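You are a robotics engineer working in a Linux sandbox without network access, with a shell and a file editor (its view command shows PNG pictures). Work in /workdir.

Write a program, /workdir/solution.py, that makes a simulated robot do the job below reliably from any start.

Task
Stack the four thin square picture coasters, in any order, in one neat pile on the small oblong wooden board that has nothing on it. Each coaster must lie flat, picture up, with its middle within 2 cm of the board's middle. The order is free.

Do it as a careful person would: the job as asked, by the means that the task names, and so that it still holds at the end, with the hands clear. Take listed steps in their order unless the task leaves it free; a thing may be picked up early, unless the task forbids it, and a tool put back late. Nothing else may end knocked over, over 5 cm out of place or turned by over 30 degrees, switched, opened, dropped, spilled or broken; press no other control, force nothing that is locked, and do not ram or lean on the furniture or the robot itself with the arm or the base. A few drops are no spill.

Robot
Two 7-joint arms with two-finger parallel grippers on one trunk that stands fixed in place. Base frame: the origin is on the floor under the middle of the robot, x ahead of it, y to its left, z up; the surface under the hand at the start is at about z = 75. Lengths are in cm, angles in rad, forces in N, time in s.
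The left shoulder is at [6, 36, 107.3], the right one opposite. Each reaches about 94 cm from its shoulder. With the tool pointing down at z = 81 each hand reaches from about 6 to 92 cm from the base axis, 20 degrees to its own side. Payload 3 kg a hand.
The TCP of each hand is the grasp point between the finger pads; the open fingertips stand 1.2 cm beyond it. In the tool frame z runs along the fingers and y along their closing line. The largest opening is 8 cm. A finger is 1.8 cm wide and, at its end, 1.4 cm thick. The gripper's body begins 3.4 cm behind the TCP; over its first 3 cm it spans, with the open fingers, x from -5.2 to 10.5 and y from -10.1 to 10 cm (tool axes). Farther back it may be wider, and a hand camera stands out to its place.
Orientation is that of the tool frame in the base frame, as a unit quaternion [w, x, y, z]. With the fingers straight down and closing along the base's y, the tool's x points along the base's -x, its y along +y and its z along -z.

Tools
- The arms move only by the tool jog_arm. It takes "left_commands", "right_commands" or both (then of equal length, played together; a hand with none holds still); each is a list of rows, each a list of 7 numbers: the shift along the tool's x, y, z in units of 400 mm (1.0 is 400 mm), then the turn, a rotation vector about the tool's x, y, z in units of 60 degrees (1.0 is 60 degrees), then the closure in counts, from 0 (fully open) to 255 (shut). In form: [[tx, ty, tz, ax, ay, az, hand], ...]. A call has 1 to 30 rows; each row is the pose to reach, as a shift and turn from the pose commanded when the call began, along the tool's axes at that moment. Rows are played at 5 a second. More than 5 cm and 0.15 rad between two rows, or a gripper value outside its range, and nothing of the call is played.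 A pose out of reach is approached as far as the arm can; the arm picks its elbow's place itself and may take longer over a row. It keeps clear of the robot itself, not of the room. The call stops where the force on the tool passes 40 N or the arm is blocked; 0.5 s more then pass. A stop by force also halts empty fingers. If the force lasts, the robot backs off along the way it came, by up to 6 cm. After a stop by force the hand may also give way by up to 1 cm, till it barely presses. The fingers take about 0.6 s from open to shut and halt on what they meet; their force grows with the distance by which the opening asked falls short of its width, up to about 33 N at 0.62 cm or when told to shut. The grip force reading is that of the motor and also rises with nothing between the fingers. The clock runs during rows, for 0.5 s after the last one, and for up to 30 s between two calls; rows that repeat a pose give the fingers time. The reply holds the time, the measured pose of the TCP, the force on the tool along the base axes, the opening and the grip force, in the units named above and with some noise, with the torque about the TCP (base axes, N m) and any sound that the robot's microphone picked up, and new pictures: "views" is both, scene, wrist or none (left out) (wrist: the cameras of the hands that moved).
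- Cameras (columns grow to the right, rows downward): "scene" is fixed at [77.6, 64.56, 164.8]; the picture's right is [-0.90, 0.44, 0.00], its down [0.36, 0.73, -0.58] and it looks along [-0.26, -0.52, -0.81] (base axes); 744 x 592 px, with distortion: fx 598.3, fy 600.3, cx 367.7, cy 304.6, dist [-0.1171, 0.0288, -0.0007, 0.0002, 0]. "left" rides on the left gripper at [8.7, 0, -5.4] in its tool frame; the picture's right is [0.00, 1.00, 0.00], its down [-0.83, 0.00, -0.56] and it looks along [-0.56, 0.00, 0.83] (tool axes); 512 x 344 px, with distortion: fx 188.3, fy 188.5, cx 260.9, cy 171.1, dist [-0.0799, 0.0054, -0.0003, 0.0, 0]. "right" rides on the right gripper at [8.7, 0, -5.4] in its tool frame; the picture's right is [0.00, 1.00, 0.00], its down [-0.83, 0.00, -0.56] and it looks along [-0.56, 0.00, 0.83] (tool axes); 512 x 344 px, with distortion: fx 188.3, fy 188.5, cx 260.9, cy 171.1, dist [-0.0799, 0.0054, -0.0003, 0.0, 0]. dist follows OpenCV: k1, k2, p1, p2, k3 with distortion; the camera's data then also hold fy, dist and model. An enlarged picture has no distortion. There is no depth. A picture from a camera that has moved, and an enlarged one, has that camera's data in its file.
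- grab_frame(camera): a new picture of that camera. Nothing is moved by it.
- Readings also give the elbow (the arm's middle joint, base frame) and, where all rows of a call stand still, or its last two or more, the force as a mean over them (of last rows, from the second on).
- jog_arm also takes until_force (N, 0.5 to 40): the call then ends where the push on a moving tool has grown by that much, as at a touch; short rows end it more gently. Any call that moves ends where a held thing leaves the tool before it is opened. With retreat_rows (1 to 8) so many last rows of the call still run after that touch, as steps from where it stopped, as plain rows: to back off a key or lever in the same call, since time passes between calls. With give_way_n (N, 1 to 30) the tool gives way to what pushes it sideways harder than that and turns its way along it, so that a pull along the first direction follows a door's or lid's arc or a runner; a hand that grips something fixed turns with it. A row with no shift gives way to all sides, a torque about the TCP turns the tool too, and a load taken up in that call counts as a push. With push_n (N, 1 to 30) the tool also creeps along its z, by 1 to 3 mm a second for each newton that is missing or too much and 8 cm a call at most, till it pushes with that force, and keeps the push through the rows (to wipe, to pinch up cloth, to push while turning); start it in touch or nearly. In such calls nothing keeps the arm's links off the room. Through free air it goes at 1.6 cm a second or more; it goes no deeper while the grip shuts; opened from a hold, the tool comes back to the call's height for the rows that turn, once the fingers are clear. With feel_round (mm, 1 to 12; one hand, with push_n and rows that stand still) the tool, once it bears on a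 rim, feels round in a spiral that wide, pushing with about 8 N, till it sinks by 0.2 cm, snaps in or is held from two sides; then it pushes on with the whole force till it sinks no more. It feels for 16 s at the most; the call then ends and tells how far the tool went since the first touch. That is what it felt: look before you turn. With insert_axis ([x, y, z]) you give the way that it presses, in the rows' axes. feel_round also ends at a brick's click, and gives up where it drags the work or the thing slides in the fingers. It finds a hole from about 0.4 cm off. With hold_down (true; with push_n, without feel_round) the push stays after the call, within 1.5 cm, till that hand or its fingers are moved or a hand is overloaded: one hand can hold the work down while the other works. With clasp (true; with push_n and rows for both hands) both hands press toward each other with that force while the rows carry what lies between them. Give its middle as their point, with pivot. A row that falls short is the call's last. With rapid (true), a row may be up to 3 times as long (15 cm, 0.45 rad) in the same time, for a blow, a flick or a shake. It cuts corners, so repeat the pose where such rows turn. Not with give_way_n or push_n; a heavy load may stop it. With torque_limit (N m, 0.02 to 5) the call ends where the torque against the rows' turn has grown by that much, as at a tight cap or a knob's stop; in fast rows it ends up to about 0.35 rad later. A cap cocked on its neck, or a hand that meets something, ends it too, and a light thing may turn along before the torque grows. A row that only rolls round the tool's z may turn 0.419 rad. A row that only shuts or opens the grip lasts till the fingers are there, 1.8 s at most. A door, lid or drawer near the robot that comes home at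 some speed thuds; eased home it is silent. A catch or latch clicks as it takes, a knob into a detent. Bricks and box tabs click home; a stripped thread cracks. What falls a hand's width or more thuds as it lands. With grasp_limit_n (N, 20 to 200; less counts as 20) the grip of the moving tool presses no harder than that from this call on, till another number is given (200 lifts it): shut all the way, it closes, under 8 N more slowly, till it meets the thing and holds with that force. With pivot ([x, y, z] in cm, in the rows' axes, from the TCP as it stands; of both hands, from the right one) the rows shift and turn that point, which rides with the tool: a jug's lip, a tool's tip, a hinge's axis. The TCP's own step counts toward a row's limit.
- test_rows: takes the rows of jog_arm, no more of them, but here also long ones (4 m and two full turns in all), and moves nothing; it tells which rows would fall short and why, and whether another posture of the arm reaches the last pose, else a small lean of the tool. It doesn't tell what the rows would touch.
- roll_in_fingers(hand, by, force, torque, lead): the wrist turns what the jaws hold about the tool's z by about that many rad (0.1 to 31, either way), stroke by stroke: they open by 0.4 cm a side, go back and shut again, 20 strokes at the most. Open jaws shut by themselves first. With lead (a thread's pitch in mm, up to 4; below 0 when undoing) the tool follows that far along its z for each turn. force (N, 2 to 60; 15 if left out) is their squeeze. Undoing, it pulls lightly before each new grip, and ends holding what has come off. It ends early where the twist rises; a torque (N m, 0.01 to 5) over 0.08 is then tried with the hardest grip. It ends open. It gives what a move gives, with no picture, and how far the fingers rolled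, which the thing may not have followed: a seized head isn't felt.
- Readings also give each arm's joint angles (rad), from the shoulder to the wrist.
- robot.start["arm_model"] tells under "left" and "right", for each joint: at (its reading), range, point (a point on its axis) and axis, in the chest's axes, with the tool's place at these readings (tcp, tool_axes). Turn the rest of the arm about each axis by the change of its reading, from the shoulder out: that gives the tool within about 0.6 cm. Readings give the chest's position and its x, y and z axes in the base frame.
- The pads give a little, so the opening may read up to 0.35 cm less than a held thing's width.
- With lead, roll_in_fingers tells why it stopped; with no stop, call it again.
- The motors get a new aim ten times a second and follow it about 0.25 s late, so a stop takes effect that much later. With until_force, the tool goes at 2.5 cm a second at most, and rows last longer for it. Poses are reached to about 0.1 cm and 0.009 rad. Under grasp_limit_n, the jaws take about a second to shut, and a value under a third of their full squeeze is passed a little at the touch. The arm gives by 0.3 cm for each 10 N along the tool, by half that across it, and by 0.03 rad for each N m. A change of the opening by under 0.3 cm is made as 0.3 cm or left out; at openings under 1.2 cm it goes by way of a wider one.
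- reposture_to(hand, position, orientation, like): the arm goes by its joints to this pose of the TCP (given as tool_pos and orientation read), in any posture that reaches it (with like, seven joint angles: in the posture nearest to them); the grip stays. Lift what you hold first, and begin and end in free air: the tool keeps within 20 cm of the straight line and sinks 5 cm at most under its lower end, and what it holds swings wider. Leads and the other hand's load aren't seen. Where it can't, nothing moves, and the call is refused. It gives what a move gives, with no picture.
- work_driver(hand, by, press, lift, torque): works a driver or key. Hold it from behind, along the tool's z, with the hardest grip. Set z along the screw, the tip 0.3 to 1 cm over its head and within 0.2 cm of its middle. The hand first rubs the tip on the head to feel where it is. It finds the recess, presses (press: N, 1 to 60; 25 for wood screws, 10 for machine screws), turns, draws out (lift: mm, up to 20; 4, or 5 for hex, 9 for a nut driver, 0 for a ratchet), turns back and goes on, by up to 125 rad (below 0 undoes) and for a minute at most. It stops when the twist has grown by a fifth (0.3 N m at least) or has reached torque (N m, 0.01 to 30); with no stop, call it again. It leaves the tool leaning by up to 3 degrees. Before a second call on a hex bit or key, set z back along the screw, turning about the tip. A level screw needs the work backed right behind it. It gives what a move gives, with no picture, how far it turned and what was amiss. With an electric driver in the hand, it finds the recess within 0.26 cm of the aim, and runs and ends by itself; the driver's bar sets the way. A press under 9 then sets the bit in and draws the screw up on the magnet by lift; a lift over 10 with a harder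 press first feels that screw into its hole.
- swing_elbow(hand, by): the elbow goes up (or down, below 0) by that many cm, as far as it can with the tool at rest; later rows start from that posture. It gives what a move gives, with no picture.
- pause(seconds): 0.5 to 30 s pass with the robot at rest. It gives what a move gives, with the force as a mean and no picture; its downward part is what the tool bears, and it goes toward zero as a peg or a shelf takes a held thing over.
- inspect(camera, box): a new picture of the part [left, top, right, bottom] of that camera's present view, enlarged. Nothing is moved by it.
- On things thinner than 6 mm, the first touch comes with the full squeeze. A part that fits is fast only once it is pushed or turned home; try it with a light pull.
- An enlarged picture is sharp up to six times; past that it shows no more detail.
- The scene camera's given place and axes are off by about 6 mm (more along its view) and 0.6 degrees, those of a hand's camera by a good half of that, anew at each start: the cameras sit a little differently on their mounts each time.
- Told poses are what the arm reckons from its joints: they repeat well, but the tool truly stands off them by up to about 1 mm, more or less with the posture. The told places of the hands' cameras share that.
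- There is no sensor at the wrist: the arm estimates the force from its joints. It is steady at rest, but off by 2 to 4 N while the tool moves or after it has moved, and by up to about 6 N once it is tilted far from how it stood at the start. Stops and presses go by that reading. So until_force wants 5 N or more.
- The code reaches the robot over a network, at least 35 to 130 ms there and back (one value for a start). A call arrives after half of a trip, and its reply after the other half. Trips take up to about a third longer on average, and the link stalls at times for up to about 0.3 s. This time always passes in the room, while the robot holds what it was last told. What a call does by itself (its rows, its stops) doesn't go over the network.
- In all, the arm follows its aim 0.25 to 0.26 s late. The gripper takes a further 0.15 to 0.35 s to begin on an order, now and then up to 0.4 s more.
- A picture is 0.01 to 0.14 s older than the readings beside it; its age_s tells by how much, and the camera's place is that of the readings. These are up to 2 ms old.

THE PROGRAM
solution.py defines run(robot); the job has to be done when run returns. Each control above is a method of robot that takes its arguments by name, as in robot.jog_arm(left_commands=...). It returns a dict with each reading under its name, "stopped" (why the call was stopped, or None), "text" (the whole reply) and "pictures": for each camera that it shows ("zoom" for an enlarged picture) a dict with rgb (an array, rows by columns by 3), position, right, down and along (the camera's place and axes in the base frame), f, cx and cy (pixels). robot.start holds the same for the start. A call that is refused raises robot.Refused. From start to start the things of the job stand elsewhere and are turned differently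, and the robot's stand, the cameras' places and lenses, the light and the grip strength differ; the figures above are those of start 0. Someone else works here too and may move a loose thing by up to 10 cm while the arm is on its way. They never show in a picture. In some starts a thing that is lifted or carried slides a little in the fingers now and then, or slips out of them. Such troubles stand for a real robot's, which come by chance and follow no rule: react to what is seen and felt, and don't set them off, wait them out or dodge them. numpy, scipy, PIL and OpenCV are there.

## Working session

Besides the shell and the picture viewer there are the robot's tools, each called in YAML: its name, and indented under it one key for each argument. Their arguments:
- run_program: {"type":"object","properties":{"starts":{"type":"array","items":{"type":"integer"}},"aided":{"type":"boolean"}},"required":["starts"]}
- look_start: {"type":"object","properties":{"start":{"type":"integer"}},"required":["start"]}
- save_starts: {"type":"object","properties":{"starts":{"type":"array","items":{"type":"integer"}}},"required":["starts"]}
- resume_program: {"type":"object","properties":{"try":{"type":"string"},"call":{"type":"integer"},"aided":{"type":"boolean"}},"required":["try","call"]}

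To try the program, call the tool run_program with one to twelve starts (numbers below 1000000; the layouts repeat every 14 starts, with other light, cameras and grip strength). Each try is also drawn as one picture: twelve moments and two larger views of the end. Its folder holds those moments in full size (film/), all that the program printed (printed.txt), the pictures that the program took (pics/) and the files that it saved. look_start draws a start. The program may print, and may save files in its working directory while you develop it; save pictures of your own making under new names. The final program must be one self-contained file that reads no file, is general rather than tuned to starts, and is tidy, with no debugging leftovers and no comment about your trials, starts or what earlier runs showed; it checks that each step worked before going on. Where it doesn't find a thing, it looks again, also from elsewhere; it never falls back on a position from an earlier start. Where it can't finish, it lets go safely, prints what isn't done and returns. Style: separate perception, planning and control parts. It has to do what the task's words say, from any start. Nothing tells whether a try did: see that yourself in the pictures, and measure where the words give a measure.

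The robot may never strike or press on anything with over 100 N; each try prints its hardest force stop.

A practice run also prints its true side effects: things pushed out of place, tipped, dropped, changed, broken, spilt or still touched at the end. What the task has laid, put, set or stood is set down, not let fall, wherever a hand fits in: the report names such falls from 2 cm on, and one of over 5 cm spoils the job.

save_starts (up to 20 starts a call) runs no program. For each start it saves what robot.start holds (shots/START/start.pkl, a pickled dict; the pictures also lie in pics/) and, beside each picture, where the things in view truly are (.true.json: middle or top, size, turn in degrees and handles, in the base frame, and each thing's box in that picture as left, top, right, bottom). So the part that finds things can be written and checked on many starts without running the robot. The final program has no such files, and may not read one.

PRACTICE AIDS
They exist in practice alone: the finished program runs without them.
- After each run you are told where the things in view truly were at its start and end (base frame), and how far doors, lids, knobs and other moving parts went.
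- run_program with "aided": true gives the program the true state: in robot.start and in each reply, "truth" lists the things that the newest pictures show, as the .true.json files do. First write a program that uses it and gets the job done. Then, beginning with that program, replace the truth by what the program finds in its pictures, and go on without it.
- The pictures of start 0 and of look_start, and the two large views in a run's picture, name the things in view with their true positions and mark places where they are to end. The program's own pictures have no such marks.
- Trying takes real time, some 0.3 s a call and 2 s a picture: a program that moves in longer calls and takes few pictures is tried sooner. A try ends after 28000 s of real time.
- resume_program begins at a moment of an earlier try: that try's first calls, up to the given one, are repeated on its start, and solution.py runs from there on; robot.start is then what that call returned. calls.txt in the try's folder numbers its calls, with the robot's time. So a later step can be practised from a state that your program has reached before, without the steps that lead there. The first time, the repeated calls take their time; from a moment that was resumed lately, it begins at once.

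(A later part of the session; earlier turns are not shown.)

```bash
cd /workdir && ls && wc -l src/*.py && cat dev/build.sh && cat src/a_geom.py src/b_see.py
```

```text
__pycache__
dev
my
pics
runs
shots
solution.py
src
start0
  116 src/a_geom.py
  244 src/b_see.py
  117 src/c_map.py
  236 src/d_plan.py
  183 src/e_ctl.py
  172 src/f_job.py
   52 src/z_debug.py
 1120 total
#!/bin/sh
cd /workdir; cat src/[a-f]_*.py > dev/core.py
if [ "$1" = final ]; then cp dev/core.py solution.py; else cat dev/core.py src/z_debug.py > solution.py; fi
python3 -m py_compile solution.py; wc -l dev/core.py
"""Stack the four picture coasters in one pile on the empty wooden board.

A coaster is wider than a gripper opens, so it is lifted between the shut
fingers of both hands.  One that lies where only a single hand can get at it is
first slid across the table under the fingertips of that hand.

Lengths are in cm and angles in rad, in the robot's base frame.
"""
from collections import namedtuple
from dataclasses import dataclass, replace
from itertools import product

import cv2
import numpy as np
from scipy import ndimage
from scipy.optimize import least_squares
from scipy.spatial.transform import Rotation
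from scipy.stats import siegelslopes

# =============================================================================
# Geometry
# =============================================================================

DEG = np.pi / 180
UP = np.array([0.0, 0.0, 1.0])
SIDES = {"left": 1, "right": -1}
TABLE_Z = 75.0
COASTER = (9.5, 9.5, 0.5)
BOARD = (19.0, 11.0, 1.2)
COASTER_COUNT = 4

Pose = namedtuple("Pose", "position rotation")


def turn(vector):
    """Rotation matrix of a rotation vector."""
    return Rotation.from_rotvec(vector).as_matrix()


def turn_between(first, second):
    """Rotation vector from one orientation to another, in the axes of the first."""
    return Rotation.from_matrix(first.T @ second).as_rotvec()


def pointing_down(yaw):
    """Tool orientation with the fingers straight down."""
    return turn(yaw * UP) @ np.diag([-1.0, 1.0, -1.0])


def wrap(angle, period):
    """The equivalent angle nearest to zero."""
    return (angle + period / 2) % period - period / 2


def at_height(xy, z):
    """Points (..., 2) of the plane as points (..., 3) at height z."""
    xy = np.asarray(xy, float)
    return np.stack(np.broadcast_arrays(xy[..., 0], xy[..., 1], z), axis=-1)


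def lattice(*axes):
    """All combinations of the given coordinates, as an array of points."""
    return np.stack(np.meshgrid(*axes, indexing="ij"), axis=-1).astype(float)


def norm(vectors):
    return np.linalg.norm(vectors, axis=-1)


@dataclass(eq=False)
class Slab:
    """A flat box that lies level, with its underside at the height base."""

    size: tuple
    centre: np.ndarray
    yaw: float
    base: float
    score: float = 0.0

    @property
    def top(self):
        return self.base + self.size[2]

    @property
    def axes(self):
        return turn(self.yaw * UP)[:2, :2].T

    def points(self, local):
        """Places on the slab, from coordinates that run from -1 to 1 across it."""
        return self.centre + (np.asarray(local) * self.size[:2] / 2) @ self.axes

    def outline(self, count):
        """Points (4, count, 2) along the four sides, and the normals (4, 1, 2)."""
        normals = np.array([[1, 0], [0, 1], [-1, 0], [0, -1]])[:, None]
        along = np.linspace(-0.85, 0.85, count)[:, None] * normals[..., ::-1]
        return self.points(normals + along), normals @ self.axes

    def distance(self, xy):
        """How far points lie outside the outline; below zero inside it."""
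        beyond = np.abs((xy - self.centre) @ self.axes.T) - np.array(self.size[:2]) / 2
        return norm(np.maximum(beyond, 0)) + np.minimum(beyond.max(axis=-1), 0)


def tool_pose(reply, hand):
    w, x, y, z = reply[hand + "_orientation"]
    return Pose(np.array(reply[hand + "_tool_pos"], float), Rotation.from_quat([x, y, z, w]).as_matrix())


def shoulder(hand):
    return np.array([6.0, 36.0 * SIDES[hand], 107.3])


WRIST_BEHIND_TCP = 20.7
WRIST_OFFSET = 8.8


# =============================================================================
# Perception
# =============================================================================

AREA = np.array([[26.0, -66.0], [106.0, 66.0]])
COLOUR_AXES = np.array([[0.2, -1.0, -0.5], [0.2, 0.0, 1.0], [0.2, 1.0, -0.5]], np.float32)
EDGE_CELL = 0.3
EDGE_SLOPE = 0.25
SURE_SCORE = 0.58
# Share of a slab's thickness at which a side that faces the camera shows its edge.
FLANK = {COASTER: 0.5, BOARD: 0.2}


def robot_parts(reply):
    """Point sets whose convex hulls cover the arms, hands and fingers."""
    ball = lattice(*[(-1, -0.4, 0.4, 1)] * 3).reshape(-1, 3)
    ball /= norm(ball)[:, None]
    for hand in SIDES:
        position, rotation = tool_pose(reply, hand)
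        gap = reply[hand + "_grip_width"] / 2
        shapes = [lattice((-2.6, 2.6), np.linspace(-10.6, 10.6, 9), (-11, -3.4)),
                  lattice((-5.4, 0), (-3, 3), (-9, -3.4))]
        for side in (1, -1):
            tip = lattice((-1.1, 1.1), (gap - 0.4, gap + 1.9), (1.6,))
            root = lattice((-1.4, 1.4), (gap - 0.4, gap + 3.2), (-3.7, -2))
            shapes.append(np.concatenate([tip, root], axis=2) * [1, side, 1])
        for shape in shapes:
            yield position + shape.reshape(-1, 3) @ rotation.T
        axis, elbow = rotation[:, 2], np.array(reply[hand + "_elbow"], float)
        flange = position - WRIST_BEHIND_TCP * axis
        across = np.cross(np.cross(axis, elbow - flange), axis)
        wrist = flange + WRIST_OFFSET * across / norm(across)
        for start, end, radius in ((flange + 7 * axis, flange - 4 * axis, 5.5), (flange, wrist, 6.5),
                                   (wrist, elbow, 8.5), (elbow, shoulder(hand), 9.0)):
            yield np.concatenate([start + radius * ball, end + radius * ball])


class View:
    """One picture with its camera.  mount is that camera's shared shift and turn."""

    def __init__(self, picture, mount, parts):
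        self.mount = mount
        self.told_position = np.array(picture["position"], float)
        self.told_axes = np.array([picture[key] for key in ("right", "down", "along")], float)
        self.focal = np.array([picture["f"], picture.get("fy", picture["f"])])
        self.middle = np.array([picture["cx"], picture["cy"]])
        self.distortion = picture.get("dist", (0, 0, 0, 0, 0))
        self.rgb = cv2.GaussianBlur(np.asarray(picture["rgb"], np.float32), (0, 0), 0.7)
        self.colour = np.log(self.rgb + 15) @ COLOUR_AXES
        self.unhidden = np.ones(self.rgb.shape[:2], np.float32)
        for part in parts:
            ahead = part[self.rays(part)[:, 2] > 0.5]
            if len(ahead) > 2:
                cv2.fillConvexPoly(self.unhidden, cv2.convexHull(self.pixels(ahead).astype(np.int32)), 0)

    @property
    def position(self):
        return self.told_position + self.mount[:3] @ self.told_axes

    @property
    def axes(self):
        return turn(self.mount[3:]) @ self.told_axes

    def rays(self, points):
        return (points - self.position) @ self.axes.T

    def pixels(self, points):
        rays = self.rays(points)
        depth = np.maximum(rays[..., 2], 0.3 * norm(rays[..., :2]) + 1e-6)
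        x, y = rays[..., 0] / depth, rays[..., 1] / depth
        k1, k2, p1, p2, k3 = self.distortion
        r2 = np.minimum(x * x + y * y, 4.5)
        radial = 1 + r2 * (k1 + r2 * (k2 + r2 * k3))
        bent = np.stack([x * radial + 2 * p1 * x * y + p2 * (r2 + 2 * x * x),
                         y * radial + 2 * p2 * x * y + p1 * (r2 + 2 * y * y)], axis=-1)
        return bent * self.focal + self.middle

    def sample(self, image, points):
        """The image's values at points of the room, and which of them are in sight."""
        shape = points.shape[:-1]
        pixels = self.pixels(points).reshape(-1, shape[-1], 2).astype(np.float32)
        values = cv2.remap(image, pixels, None, cv2.INTER_LINEAR, borderMode=cv2.BORDER_REPLICATE)
        seen = cv2.remap(self.unhidden, pixels, None, cv2.INTER_LINEAR) > 0.99
        return values.reshape(shape + image.shape[2:]), seen.reshape(shape)

    def grain(self, points):
        """The length that one pixel covers on a level surface."""
        offset = self.position - points
        distance = norm(offset)
        return distance / self.focal[0] * np.sqrt(distance / np.maximum(offset[..., 2], 0.1))


def edge_field(views, points):
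    """Colour edges on a level grid, as complex numbers at twice their direction."""
    total, weights = 0, 1e-6
    for view in views:
        colour, seen = view.sample(view.colour, points)
        slope_x, slope_y = np.gradient(cv2.GaussianBlur(colour, (0, 0), 0.8), EDGE_CELL, axis=(0, 1))
        field = ((slope_x + 1j * slope_y) ** 2).sum(axis=-1)
        weight = seen / (view.grain(points) ** 2 + 0.04) ** 2
        total = total + weight * field / (np.abs(field) + EDGE_SLOPE ** 2)
        weights = weights + weight
    return (total / weights).astype(np.complex64)


def propose_slabs(views, size, base, area):
    """The places in an area where edges best form a rectangle of that size."""
    pad = int(np.hypot(*size[:2]) / 2 / EDGE_CELL) + 1
    grid = lattice(*[np.arange(low - pad * EDGE_CELL, high + pad * EDGE_CELL, EDGE_CELL)
                     for low, high in area.T])
    field = edge_field(views, at_height(grid, base + 0.7 * size[2]))
    grid = grid[pad:-pad, pad:-pad]
    rows, columns = grid.shape[:2]
    yaws = np.arange(0, 90 if size[0] == size[1] else 180, 5) * DEG
    scores = []
    for yaw in yaws:
        aligned = (field * np.exp(-2j * yaw)).real.astype(np.float32)
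        cells = np.rint(Slab(size, np.zeros(2), yaw, base).outline(10)[0] / EDGE_CELL).astype(int) + pad
        sides = np.array([(-1) ** k * sum(aligned[i:i + rows, j:j + columns] for i, j in side) / len(side)
                          for k, side in enumerate(cells)])
        scores.append(0.7 * sides.mean(axis=0) + 0.3 * sides.min(axis=0))
    best, which = np.max(scores, axis=0), np.argmax(scores, axis=0)
    peaks = np.argwhere((best == ndimage.maximum_filter(best, 11)) & (best > 0.2))
    slabs = [Slab(size, grid[i, j], yaws[which[i, j]], base, best[i, j]) for i, j in peaks]
    return sorted(slabs, key=lambda slab: -slab.score)[:8]


EdgePoints = namedtuple("EdgePoints", "view rays side height spread sharp")


def trace_edges(view, slab, reach):
    """Look for the slab's outline in one view, up to reach from where it is expected."""
    points, normals = slab.outline(12)
    eye = view.position - at_height(points, slab.top)
    flank = slab.size[2] * np.maximum((eye[..., :2] * normals).sum(axis=-1), 0) / eye[..., 2]
    height = slab.size[2] * np.where(flank > 0, FLANK[slab.size], 1.0)
    steps = np.linspace(-reach, reach, 41)
    lines = at_height(points[:, :, None] + steps[:, None] * normals[:, :, None], slab.base + height[..., None])
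    colour, seen = view.sample(view.colour, lines)
    step = steps[1] - steps[0]
    slope = norm(ndimage.gaussian_filter1d(colour, 0.08 / step, axis=2, order=1, mode="nearest")) / step
    peak = np.argmax(slope * np.exp(-0.5 * (steps / reach) ** 2), axis=2)
    side, place = np.nonzero(seen.all(axis=2))
    found = side, place, peak[side, place]
    spread = 0.05 + 0.4 * view.grain(lines[found]) + 0.4 * flank[side, place]
    return EdgePoints(view, view.rays(lines[found]), side, height[side, place], spread, slope[found] > EDGE_SLOPE)


def misfit(edges, slab):
    """How far traced points lie off the slab's outline, in units of their spread."""
    directions, eye = edges.rays @ edges.view.axes, edges.view.position
    xy = eye[:2] + directions[:, :2] * ((slab.base + edges.height - eye[2]) / directions[:, 2])[:, None]
    normals = np.concatenate([slab.axes, -slab.axes])[edges.side]
    half = np.array(slab.size)[edges.side % 2] / 2
    return (((xy - slab.centre) * normals).sum(axis=1) - half) / edges.spread * edges.sharp


def moved(slab, change):
    return replace(slab, centre=slab.centre + change[:2], yaw=slab.yaw + change[2])


def fit_slab(views, slab, reaches=(1.0, 0.7)):
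    """Settle a slab on the edges near it; its score is the share of outline confirmed."""
    for reach in reaches:
        traces = [trace_edges(view, slab, reach) for view in views]

        def residuals(change):
            return np.concatenate([misfit(edges, moved(slab, change)) for edges in traces] + [change * [1, 1, 5]])

        slab = moved(slab, least_squares(residuals, np.zeros(3), loss="cauchy", x_scale=[1, 1, 0.2]).x)
    agrees = np.concatenate([edges.sharp & (np.abs(misfit(edges, slab)) < 1.3) for edges in traces])
    weights = np.concatenate([1 / edges.spread for edges in traces])
    return replace(slab, score=(agrees @ weights) / (weights.sum() + 10))


def calibrate(views, slabs, mounts):
    """Correct the camera mounts so that all views agree; returns the rise of the table."""
    play = np.concatenate([np.repeat([0.6, 0.6 * DEG], 3) * (1 if name == "scene" else 0.6) for name in mounts])
    rise = 0.0
    for reach in (1.6, 0.8):
        pairs = [(k, view, fit_slab([view], slab, (reach, 0.7)))
                 for view in views for k, slab in enumerate(slabs)]
        traces = [(k, trace_edges(view, fitted, 0.6)) for k, view, fitted in pairs if fitted.score > 0.6]

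        def apply(values):
            for mount, value in zip(mounts.values(), values[:len(play)].reshape(-1, 6)):
                mount[:] = value
            changes = values[len(play):-1].reshape(-1, 3)
            return [replace(moved(slab, change), base=TABLE_Z + values[-1]) for slab, change in zip(slabs, changes)]

        def residuals(values):
            trial = apply(values)
            errors = np.concatenate([misfit(edges, trial[k]) for k, edges in traces] + [[0.0]])
            return np.concatenate([0.5 * errors / (1 + errors ** 2) ** 0.35, values[:len(play)] / play,
                                   [values[-1] / 0.2]])

        first = np.concatenate([*mounts.values(), np.zeros(3 * len(slabs)), [rise]])
        values = least_squares(residuals, first, x_scale="jac", max_nfev=12, ftol=1e-3).x
        slabs, rise = apply(values), values[-1]
    return rise


def blueness(views, slab):
    """Log ratio of blue to red at places across the slab's face that are in sight."""
    points = at_height(slab.points(lattice(*[np.linspace(-0.8, 0.8, 9)] * 2)), slab.top)
    total, weights = 0, 0
    for view in views:
        colour, seen = view.sample(view.colour, points)
        weight = seen / view.grain(points) ** 3
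        total, weights = total + weight * colour[..., 1], weights + weight
    return total[weights > 0] / weights[weights > 0]


def has_right_colours(views, slab):
    """A coaster's picture is much bluer than wood; the empty board is pale wood all over."""
    values = blueness(views, slab)
    if len(values) < 10:
        return False
    low, middle, high = np.percentile(values, [8, 50, 92])
    if slab.size == COASTER:
        return middle > -0.4 and high > -0.25
    return -1.0 < middle < -0.3 and high - low < 0.3


def confirm(views, slab):
    """The slab, measured anew, if it is seen about where it was; else None."""
    fitted = fit_slab(views, slab)
    return fitted if fitted.score > SURE_SCORE and has_right_colours(views, fitted) else None


def find_slabs(views, size, base, area=AREA):
    """All slabs of one kind in an area, the clearest first."""
    confirmed = filter(None, (confirm(views, slab) for slab in propose_slabs(views, size, base, area)))
    slabs = []
    for slab in sorted(confirmed, key=lambda slab: -slab.score):
        if all(norm(slab.centre - other.centre) > 0.7 * size[1] for other in slabs):
            slabs.append(slab)
    return slabs


def around(slab, distance):
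    return slab.centre + [[-distance], [distance]]
```

```bash
cd /workdir && cat src/c_map.py src/d_plan.py
```

```text
def wood_masks(view, table_z):
    """Pixels that have the hue of the table, and those that also have its depth of colour."""
    red, green, blue = np.moveaxis(view.rgb, -1, 0)
    tint = np.dstack([(green - blue) / np.maximum(red - blue, 1), (red - blue) / (red + 10)])
    values, seen = view.sample(tint, at_height(lattice(range(50, 96, 2), range(-40, 41, 2)), table_z))
    if seen.sum() < 50:
        return None
    hue, depth = np.median(values[seen], axis=0)
    alike = np.abs(tint[..., 0] - hue + 0.02) < 0.1
    return np.dstack([alike & (tint[..., 1] > 0.5 * depth), tint[..., 1] > 0.68 * depth]).astype(np.float32)


def map_table(views, slabs, table_z):
    """On a 1 cm grid: how far inside the table a cell is, and how high the clutter on it.

    Space counts as empty where the cameras see bare table or a slab through it.
    """
    grid = lattice(*[np.arange(low, high + 1) for low, high in AREA.T])
    levels = np.arange(0.0, 17.0)
    voxels = at_height(grid[:, :, None], table_z + levels).reshape(len(grid), -1, 3)
    votes, looks = 0, 0
    for view in views:
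        masks = wood_masks(view, table_z)
        if masks is None:
            continue
        for slab in slabs:
            corners = at_height(slab.points(lattice((-1.15, 1.15), (-1.15, 1.15))), slab.top)
            cv2.fillConvexPoly(masks, cv2.convexHull(view.pixels(corners).reshape(-1, 2).astype(np.int32)), (1, 1))
        values, seen = view.sample(masks, voxels)
        votes, looks = votes + values * seen[..., None], looks + seen[..., None]
    share = (votes / np.maximum(looks, 1)).reshape(*grid.shape[:2], len(levels), 2)

    depth = np.cumsum((share[::-1, :, 0, 1] > 0.6) - 0.15, axis=0)[::-1]
    slope, edge = siegelslopes(grid[np.argmax(depth, axis=0), 0, 0], grid[0, :, 1])
    inside = grid[..., 0] + 0.5 - (edge + slope * grid[..., 1])

    filled = (share[..., 0] < 0.25) & (inside > 2)[..., None]
    filled = ndimage.binary_opening(filled, np.ones((2, 2, 1)))
    bridged = ndimage.binary_dilation(filled, np.ones((1, 1, 3)))
    filled &= ndimage.binary_propagation(filled & (levels == 2), mask=bridged)
    return inside, np.where(filled, levels, 0).max(axis=-1)


class World:
    """What is known of the table: the board, the pile, the loose coasters and the clutter."""

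    def __init__(self):
        self.mounts = {camera: np.zeros(6) for camera in ("scene", *SIDES)}
        self.table_z = TABLE_Z
        self.board = self.inside = self.clutter = None
        self.pile, self.loose = [], []

    @property
    def missing(self):
        return COASTER_COUNT - len(self.pile) - len(self.loose)

    @property
    def pile_top(self):
        return self.board.top + len(self.pile) * COASTER[2]

    def others(self, coaster):
        return [slab for slab in (self.board, *self.pile, *self.loose) if slab not in (coaster, None)]

    def views(self, reply):
        parts = list(robot_parts(reply))
        return [View(picture, self.mounts[camera], parts) for camera, picture in reply["pictures"].items()]

    def survey(self, views):
        """Calibrate the cameras, find everything afresh and map the clutter."""
        if not self.pile:
            marks = (propose_slabs(views, COASTER, self.table_z, AREA)[:COASTER_COUNT]
                     + propose_slabs(views, BOARD, self.table_z, AREA)[:1])
            rise = calibrate(views, [mark for mark in marks if has_right_colours(views, mark)], self.mounts)
            if abs(TABLE_Z + rise - self.table_z) > 0.4:
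                self.table_z = TABLE_Z + rise
        self.loose = []
        self.update(views)
        self.inside, self.clutter = map_table(views, self.others(None), self.table_z)

    def update(self, views):
        """Follow the board and the loose coasters.  A hidden coaster stays where it was seen."""
        self.track_board(views)
        wanted = COASTER_COUNT - len(self.pile)
        found = [slab for slab in find_slabs(views, COASTER, self.table_z)
                 if self.board is None or self.board.distance(slab.centre) > 3]
        unseen = [old for old in self.loose if all(norm(old.centre - new.centre) > 8 for new in found)]
        self.loose = (found + unseen)[:wanted]

    def track_board(self, views):
        """Look for the board again; tells whether it has moved.  The pile rides with it."""
        old = self.board
        again = old and confirm(views, old)
        if again and norm(again.centre - old.centre) < 0.6:
            return False
        boards = find_slabs(views, BOARD, self.table_z, around(old, 13) if old else AREA)
        if not boards:
            return False
        new = self.board = boards[0]
        if old is None:
            return True
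        new.yaw = old.yaw + wrap(new.yaw - old.yaw, np.pi)
        for slab in self.pile:
            slab.centre = new.centre + (slab.centre - old.centre) @ old.axes.T @ new.axes
            slab.yaw += new.yaw - old.yaw
        return norm(new.centre - old.centre) > 0.6

    def track_coaster(self, views, coaster):
        """Look for one loose coaster near its last place; returns how far it has gone."""
        found = [slab for slab in find_slabs(views, COASTER, coaster.base, around(coaster, 13))
                 if all(other.distance(slab.centre) > 2 or other.top < slab.top for other in self.others(coaster))]
        if not found:
            return None
        shift = norm(found[0].centre - coaster.centre)
        coaster.centre, coaster.yaw = found[0].centre, found[0].yaw
        return shift


# =============================================================================
# Planning
# =============================================================================

EASY_STRETCH = 68.0
FULL_STRETCH = 70.4
SPLAY = 5 * DEG
LANDING_GAP = 0.9
CARRY_CLEARANCE = 1.4
LONGEST_STROKE = 16.0
# Ways to clasp, from the firmest to the one that reaches farthest: the forward
# lean of the hands, and how far behind the coaster's middle the fingertips begin.
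GRIPS = [(0, 1.4), (0, 3.0), (10 * DEG, 3.0), (15 * DEG, 3.4), (20 * DEG, 3.6), (22 * DEG, 4.1)]

FINGERTIPS = lattice((-0.9, 0.9), (-1.4, 0, 1.4), (1.2,)).reshape(-1, 3)
HAND_UNDERSIDE = np.concatenate([part.reshape(-1, 3) for part in (
    lattice((-1.1, 1.1), (-2.7, 2.7), (-2.0,)),
    lattice((-2.5, 2.5), np.linspace(-10.2, 10.2, 8), (-3.4,)),
    lattice((-5.2,), (-3, 0, 3), (-3.4,)),
    lattice((6.5, 10.5), (-2, 2), (-3.4,)))])


def stretch(hand, pose):
    """Distance from the shoulder to the wrist joint; the arm is straight at 72."""
    axis = pose.rotation[:, 2]
    offset = shoulder(hand) - (pose.position - WRIST_BEHIND_TCP * axis)
    along = offset @ axis
    return np.hypot(np.sqrt(norm(offset) ** 2 - along ** 2) - WRIST_OFFSET, along)


def on_map(values, xy):
    cells = np.clip(np.rint(xy - AREA[0]).astype(int), 0, np.array(values.shape) - 1)
    return values[cells[..., 0], cells[..., 1]]


class Room:
    """The free space for handling one coaster.  All tests take arrays of places."""

    def __init__(self, world, coaster):
        self.world, self.slabs = world, world.others(coaster)
        disc = norm(lattice(range(-2, 3), range(-2, 3))) < 2.3
        self.roof = world.table_z + ndimage.grey_dilation(np.where(world.clutter > 0, world.clutter + 1, -1),
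                                                          footprint=disc)
        self.to_clutter = ndimage.distance_transform_edt(world.clutter == 0)

    def is_free(self, points):
        xy, z = points[..., :2], points[..., 2]
        free = z > on_map(self.roof, xy)
        for slab in self.slabs:
            low = z < slab.top + 0.4
            free[low] &= slab.distance(xy[low]) > 0.45
        return free.all(axis=-1)

    def fits_hand(self, hand, pose):
        """Whether fingers, hand and wrist keep clear of everything but the handled coaster."""
        flange = -(WRIST_BEHIND_TCP - 5) * pose.rotation[:, 2]
        arcs = np.array([[-np.cos(a), SIDES[hand] * np.sin(a), 0] for a in np.arange(-75, 91, 15) * DEG])
        arcs -= np.outer(arcs @ pose.rotation[:, 2], pose.rotation[:, 2])
        wrist = flange + np.concatenate([8 * arcs, 14 * arcs]) + 3 * UP
        shape = np.concatenate([np.concatenate([FINGERTIPS, HAND_UNDERSIDE]) @ pose.rotation.T, wrist])
        return self.is_free(pose.position[..., None, :] + shape)

    def margin(self, coaster, centres):
        """The gap between the coaster, were it at these centres, and the nearest other thing."""
        shape = replace(coaster, centre=np.zeros(2))
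        ring = lattice(*[np.linspace(-1, 1, 5)] * 2).reshape(-1, 2)
        ring = ring[np.abs(ring).max(axis=1) == 1]
        rim = centres[..., None, :] + shape.points(ring)
        gaps = [on_map(self.to_clutter, rim) - 1]
        for slab in self.slabs:
            gaps += [slab.distance(rim), shape.distance(slab.points(ring) - centres[..., None, :])]
        return np.concatenate(gaps, axis=-1).min(axis=-1)


@dataclass
class Clasp:
    """Both hands back to back, their shut fingers a gap away from two opposite sides of a coaster."""

    centre: np.ndarray
    yaw: float
    height: float
    gap: float
    lean: float
    back: float

    @property
    def leftward(self):
        return np.array([-np.sin(self.yaw), np.cos(self.yaw), 0])

    def poses(self):
        left = self.leftward
        ahead = np.cross(left, UP)
        poses = {}
        for hand, side in SIDES.items():
            rotation = turn(-side * SPLAY * ahead) @ turn(-self.lean * left) @ pointing_down(self.yaw - side * 90 * DEG)
            corner = rotation @ [-0.9, -1.4 * side, 1.2]
            corner[2] = (FINGERTIPS @ rotation[2]).min()
            offset = side * (COASTER[0] / 2 + self.gap) * left - self.back * ahead - corner
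            poses[hand] = Pose(at_height(self.centre, self.height) + offset, rotation)
        return poses

    def toward(self, other, share):
        return Clasp(*[a + (b - a) * share for a, b in zip(vars(self).values(), vars(other).values())])

    def stretch(self):
        return np.maximum(*[stretch(hand, pose) for hand, pose in self.poses().items()])


def pile_target(world):
    """Where the next coaster goes: on the board's middle and square with it, as far as reach allows."""
    board = world.board
    square = wrap(board.yaw, 90 * DEG)
    inward = -board.centre / norm(board.centre)
    for short, twist in product((0, 0.7, 1.3), sorted(np.arange(-45, 46, 5) * DEG, key=abs)):
        centre, yaw = board.centre + short * inward, wrap(square + twist, 90 * DEG)
        if Clasp(centre, yaw, board.top, 0, *GRIPS[-1]).stretch() < FULL_STRETCH - 0.5 * (short == 0):
            return Slab(COASTER, centre, yaw, world.pile_top)
    return None


def usable_grips(target):
    """The grips with which both arms reach the target."""
    needed = [Clasp(target.centre, target.yaw, target.base, 0, *grip).stretch() for grip in GRIPS]
    limit = max(EASY_STRETCH, min(needed[-2], FULL_STRETCH))
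    grips = [grip for grip, need in zip(GRIPS, needed) if need <= limit and leaves_wrists_room(target.centre, grip)]
    return grips[:1] + [grip for grip in grips[1:] if grip[0] <= 15 * DEG]


def leaves_wrists_room(centres, grip):
    """Close to the trunk or far to one side the forearms would meet."""
    return (centres[..., 0] > 36 + 45 * grip[0]) & (np.abs(centres[..., 1]) < 28)


def can_clasp(room, coaster, centres, grip, target):
    """Whether the coaster, at each of these centres, could be clasped and carried to the target."""
    pick = Clasp(centres, wrap(coaster.yaw, 90 * DEG), coaster.base + 0.45, LANDING_GAP, *grip)
    good = leaves_wrists_room(centres, grip) & (pick.stretch() < EASY_STRETCH)
    pick = replace(pick, centre=centres[good])
    lifted = replace(pick, height=max(target.base, coaster.base) + CARRY_CLEARANCE, gap=0)
    over = replace(lifted, centre=target.centre, yaw=target.yaw)
    stations = [pick, replace(pick, gap=0)] + [lifted.toward(over, share) for share in np.linspace(0.1, 1, 8)]
    tests = [room.fits_hand(hand, pose) for clasp in stations for hand, pose in clasp.poses().items()]
    tests += [on_map(room.world.inside, pose.position[..., :2]) > 2.5 for pose in pick.poses().values()]
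    tests += [on_map(room.to_clutter, clasp.centre) > 7.5 for clasp in stations]
    good[good] = np.all(tests, axis=0)
    return good


def clasp_plans(room, coaster, target):
    """The clasps that could take the coaster from where it lies."""
    for grip in usable_grips(target):
        if can_clasp(room, coaster, coaster.centre[None], grip, target)[0]:
            yield Clasp(coaster.centre, wrap(coaster.yaw, 90 * DEG), coaster.base, LANDING_GAP, *grip)


def slide_route(room, coaster, target):
    """The easiest way over the table to a place where the coaster can be clasped, or None."""
    first = np.ceil(AREA[0] - coaster.centre).astype(int)
    grid = coaster.centre + first + lattice(*[range(int(span)) for span in AREA[1] - AREA[0]])
    start = tuple(np.clip(-first, 0, np.array(grid.shape[:2]) - 1))
    margin, inside = room.margin(coaster, grid), on_map(room.world.inside, grid)
    allowed = (margin >= min(0.6, margin[start] - 0.1)) & (inside >= min(5.0, inside[start] - 0.1))
    toll = (1 + np.clip(2.5 - margin, 0, 9) + np.clip(8 - inside, 0, 9) / 2
            + np.clip(13 - on_map(room.to_clutter, grid), 0, 9) / 3)
    toll[~allowed] = np.inf
    goals = (margin > 0.6) & (inside > 5)
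    goals[goals] = np.any([can_clasp(room, coaster, grid[goals], grip, target)
                           for grip in usable_grips(target)[:3:2]], axis=0)
    goals = ndimage.binary_erosion(goals, iterations=2) & (norm(grid - coaster.centre) > 2.5)

    moves = [(i, j) for i, j in product((-1, 0, 1), repeat=2) if i or j]
    rows, columns = goals.shape
    cost = np.pad(np.where(goals, 0, np.inf), 1, constant_values=np.inf)
    while True:
        options = np.array([cost[1 + i:1 + i + rows, 1 + j:1 + j + columns] + np.hypot(i, j) * toll
                            for i, j in moves])
        best = np.where(goals, 0, options.min(axis=0))
        if np.array_equal(best, cost[1:-1, 1:-1]):
            break
        cost[1:-1, 1:-1] = best
    if np.isinf(best[start]):
        return None
    cells, choice = [start], options.argmin(axis=0)
    while not goals[cells[-1]]:
        cells.append(tuple(np.add(cells[-1], moves[choice[cells[-1]]])))
    return np.array([grid[cell] for cell in cells])


def first_leg(room, coaster, route):
    """The longest straight shift along a route that passes other things no closer than the route does."""
    margins = room.margin(coaster, route)
    for end in range(len(route) - 1, 1, -1):
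        line = np.linspace(route[0], route[end], end + 1)
        if (norm(route[end] - route[0]) <= LONGEST_STROKE
                and (room.margin(coaster, line) > np.minimum(margins[:end + 1], 2.0) - 0.4).all()):
            return route[end] - route[0]
    return route[1] - route[0]


Slide = namedtuple("Slide", "hand rotation spot shift")


def pressing(slide, centre, height):
    """The pose in which the lowest part of the fingertips is at that height over the slide's spot."""
    tips = FINGERTIPS @ slide.rotation.T
    lowest = tips[tips[:, 2] < tips[:, 2].min() + 0.01].mean(axis=0)
    return Pose(at_height(centre + slide.spot, height) - lowest, slide.rotation)


def slide_plans(room, coaster, shift, aims):
    """Ways for one hand to slide the coaster by that shift, or a part of it; the handiest first.

    The hand leans so that it presses with an edge of its fingertips, which grips best.
    """
    tilts = {(0, 20): 0, (0, 30): 0.4, (0, 12): 0.6, (14, 14): 1, (-14, 14): 1, (15, 0): 1.5, (-15, 0): 1.5,
             (0, -14): 1.5}
    spots = coaster.points(lattice(*[(-0.7, -0.35, 0, 0.35, 0.7)] * 2).reshape(-1, 2)) - coaster.centre
    spots = spots[on_map(room.world.inside, coaster.centre + spots) > 3]
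    for part in (shift, shift * min(1, 4 / norm(shift))):
        plans = []
        line = np.linspace(coaster.centre, coaster.centre + part, 7)[:, None]
        for (hand, side), yaw, tilt in product(SIDES.items(), range(-195, 91, 15), tilts):
            if (side * line[..., 1] < -10).any():
                continue
            slide = Slide(hand, pointing_down(side * yaw * DEG) @ turn(np.array([*tilt, 0]) * DEG), spots, part)
            pose = pressing(slide, line, coaster.top)
            reach = stretch(hand, pose)
            good = (room.fits_hand(hand, pose) & (reach < FULL_STRETCH - 0.7) & (reach > 27)).all(axis=0)
            cost = (tilts[tilt] + 0.5 * norm(turn_between(aims[hand].rotation, slide.rotation)) + max(yaw, 0) / 45
                    + 0.12 * norm(spots + 0.07 * part) ** 2 + 0.3 * np.maximum(reach.max(axis=0) - 66, 0))
            if good.any():
                best = np.argmin(np.where(good, cost, np.inf))
                plans.append((cost[best], slide._replace(spot=spots[best])))
        yield from [slide for _, slide in sorted(plans, key=lambda plan: plan[0])[:24:2]]
```

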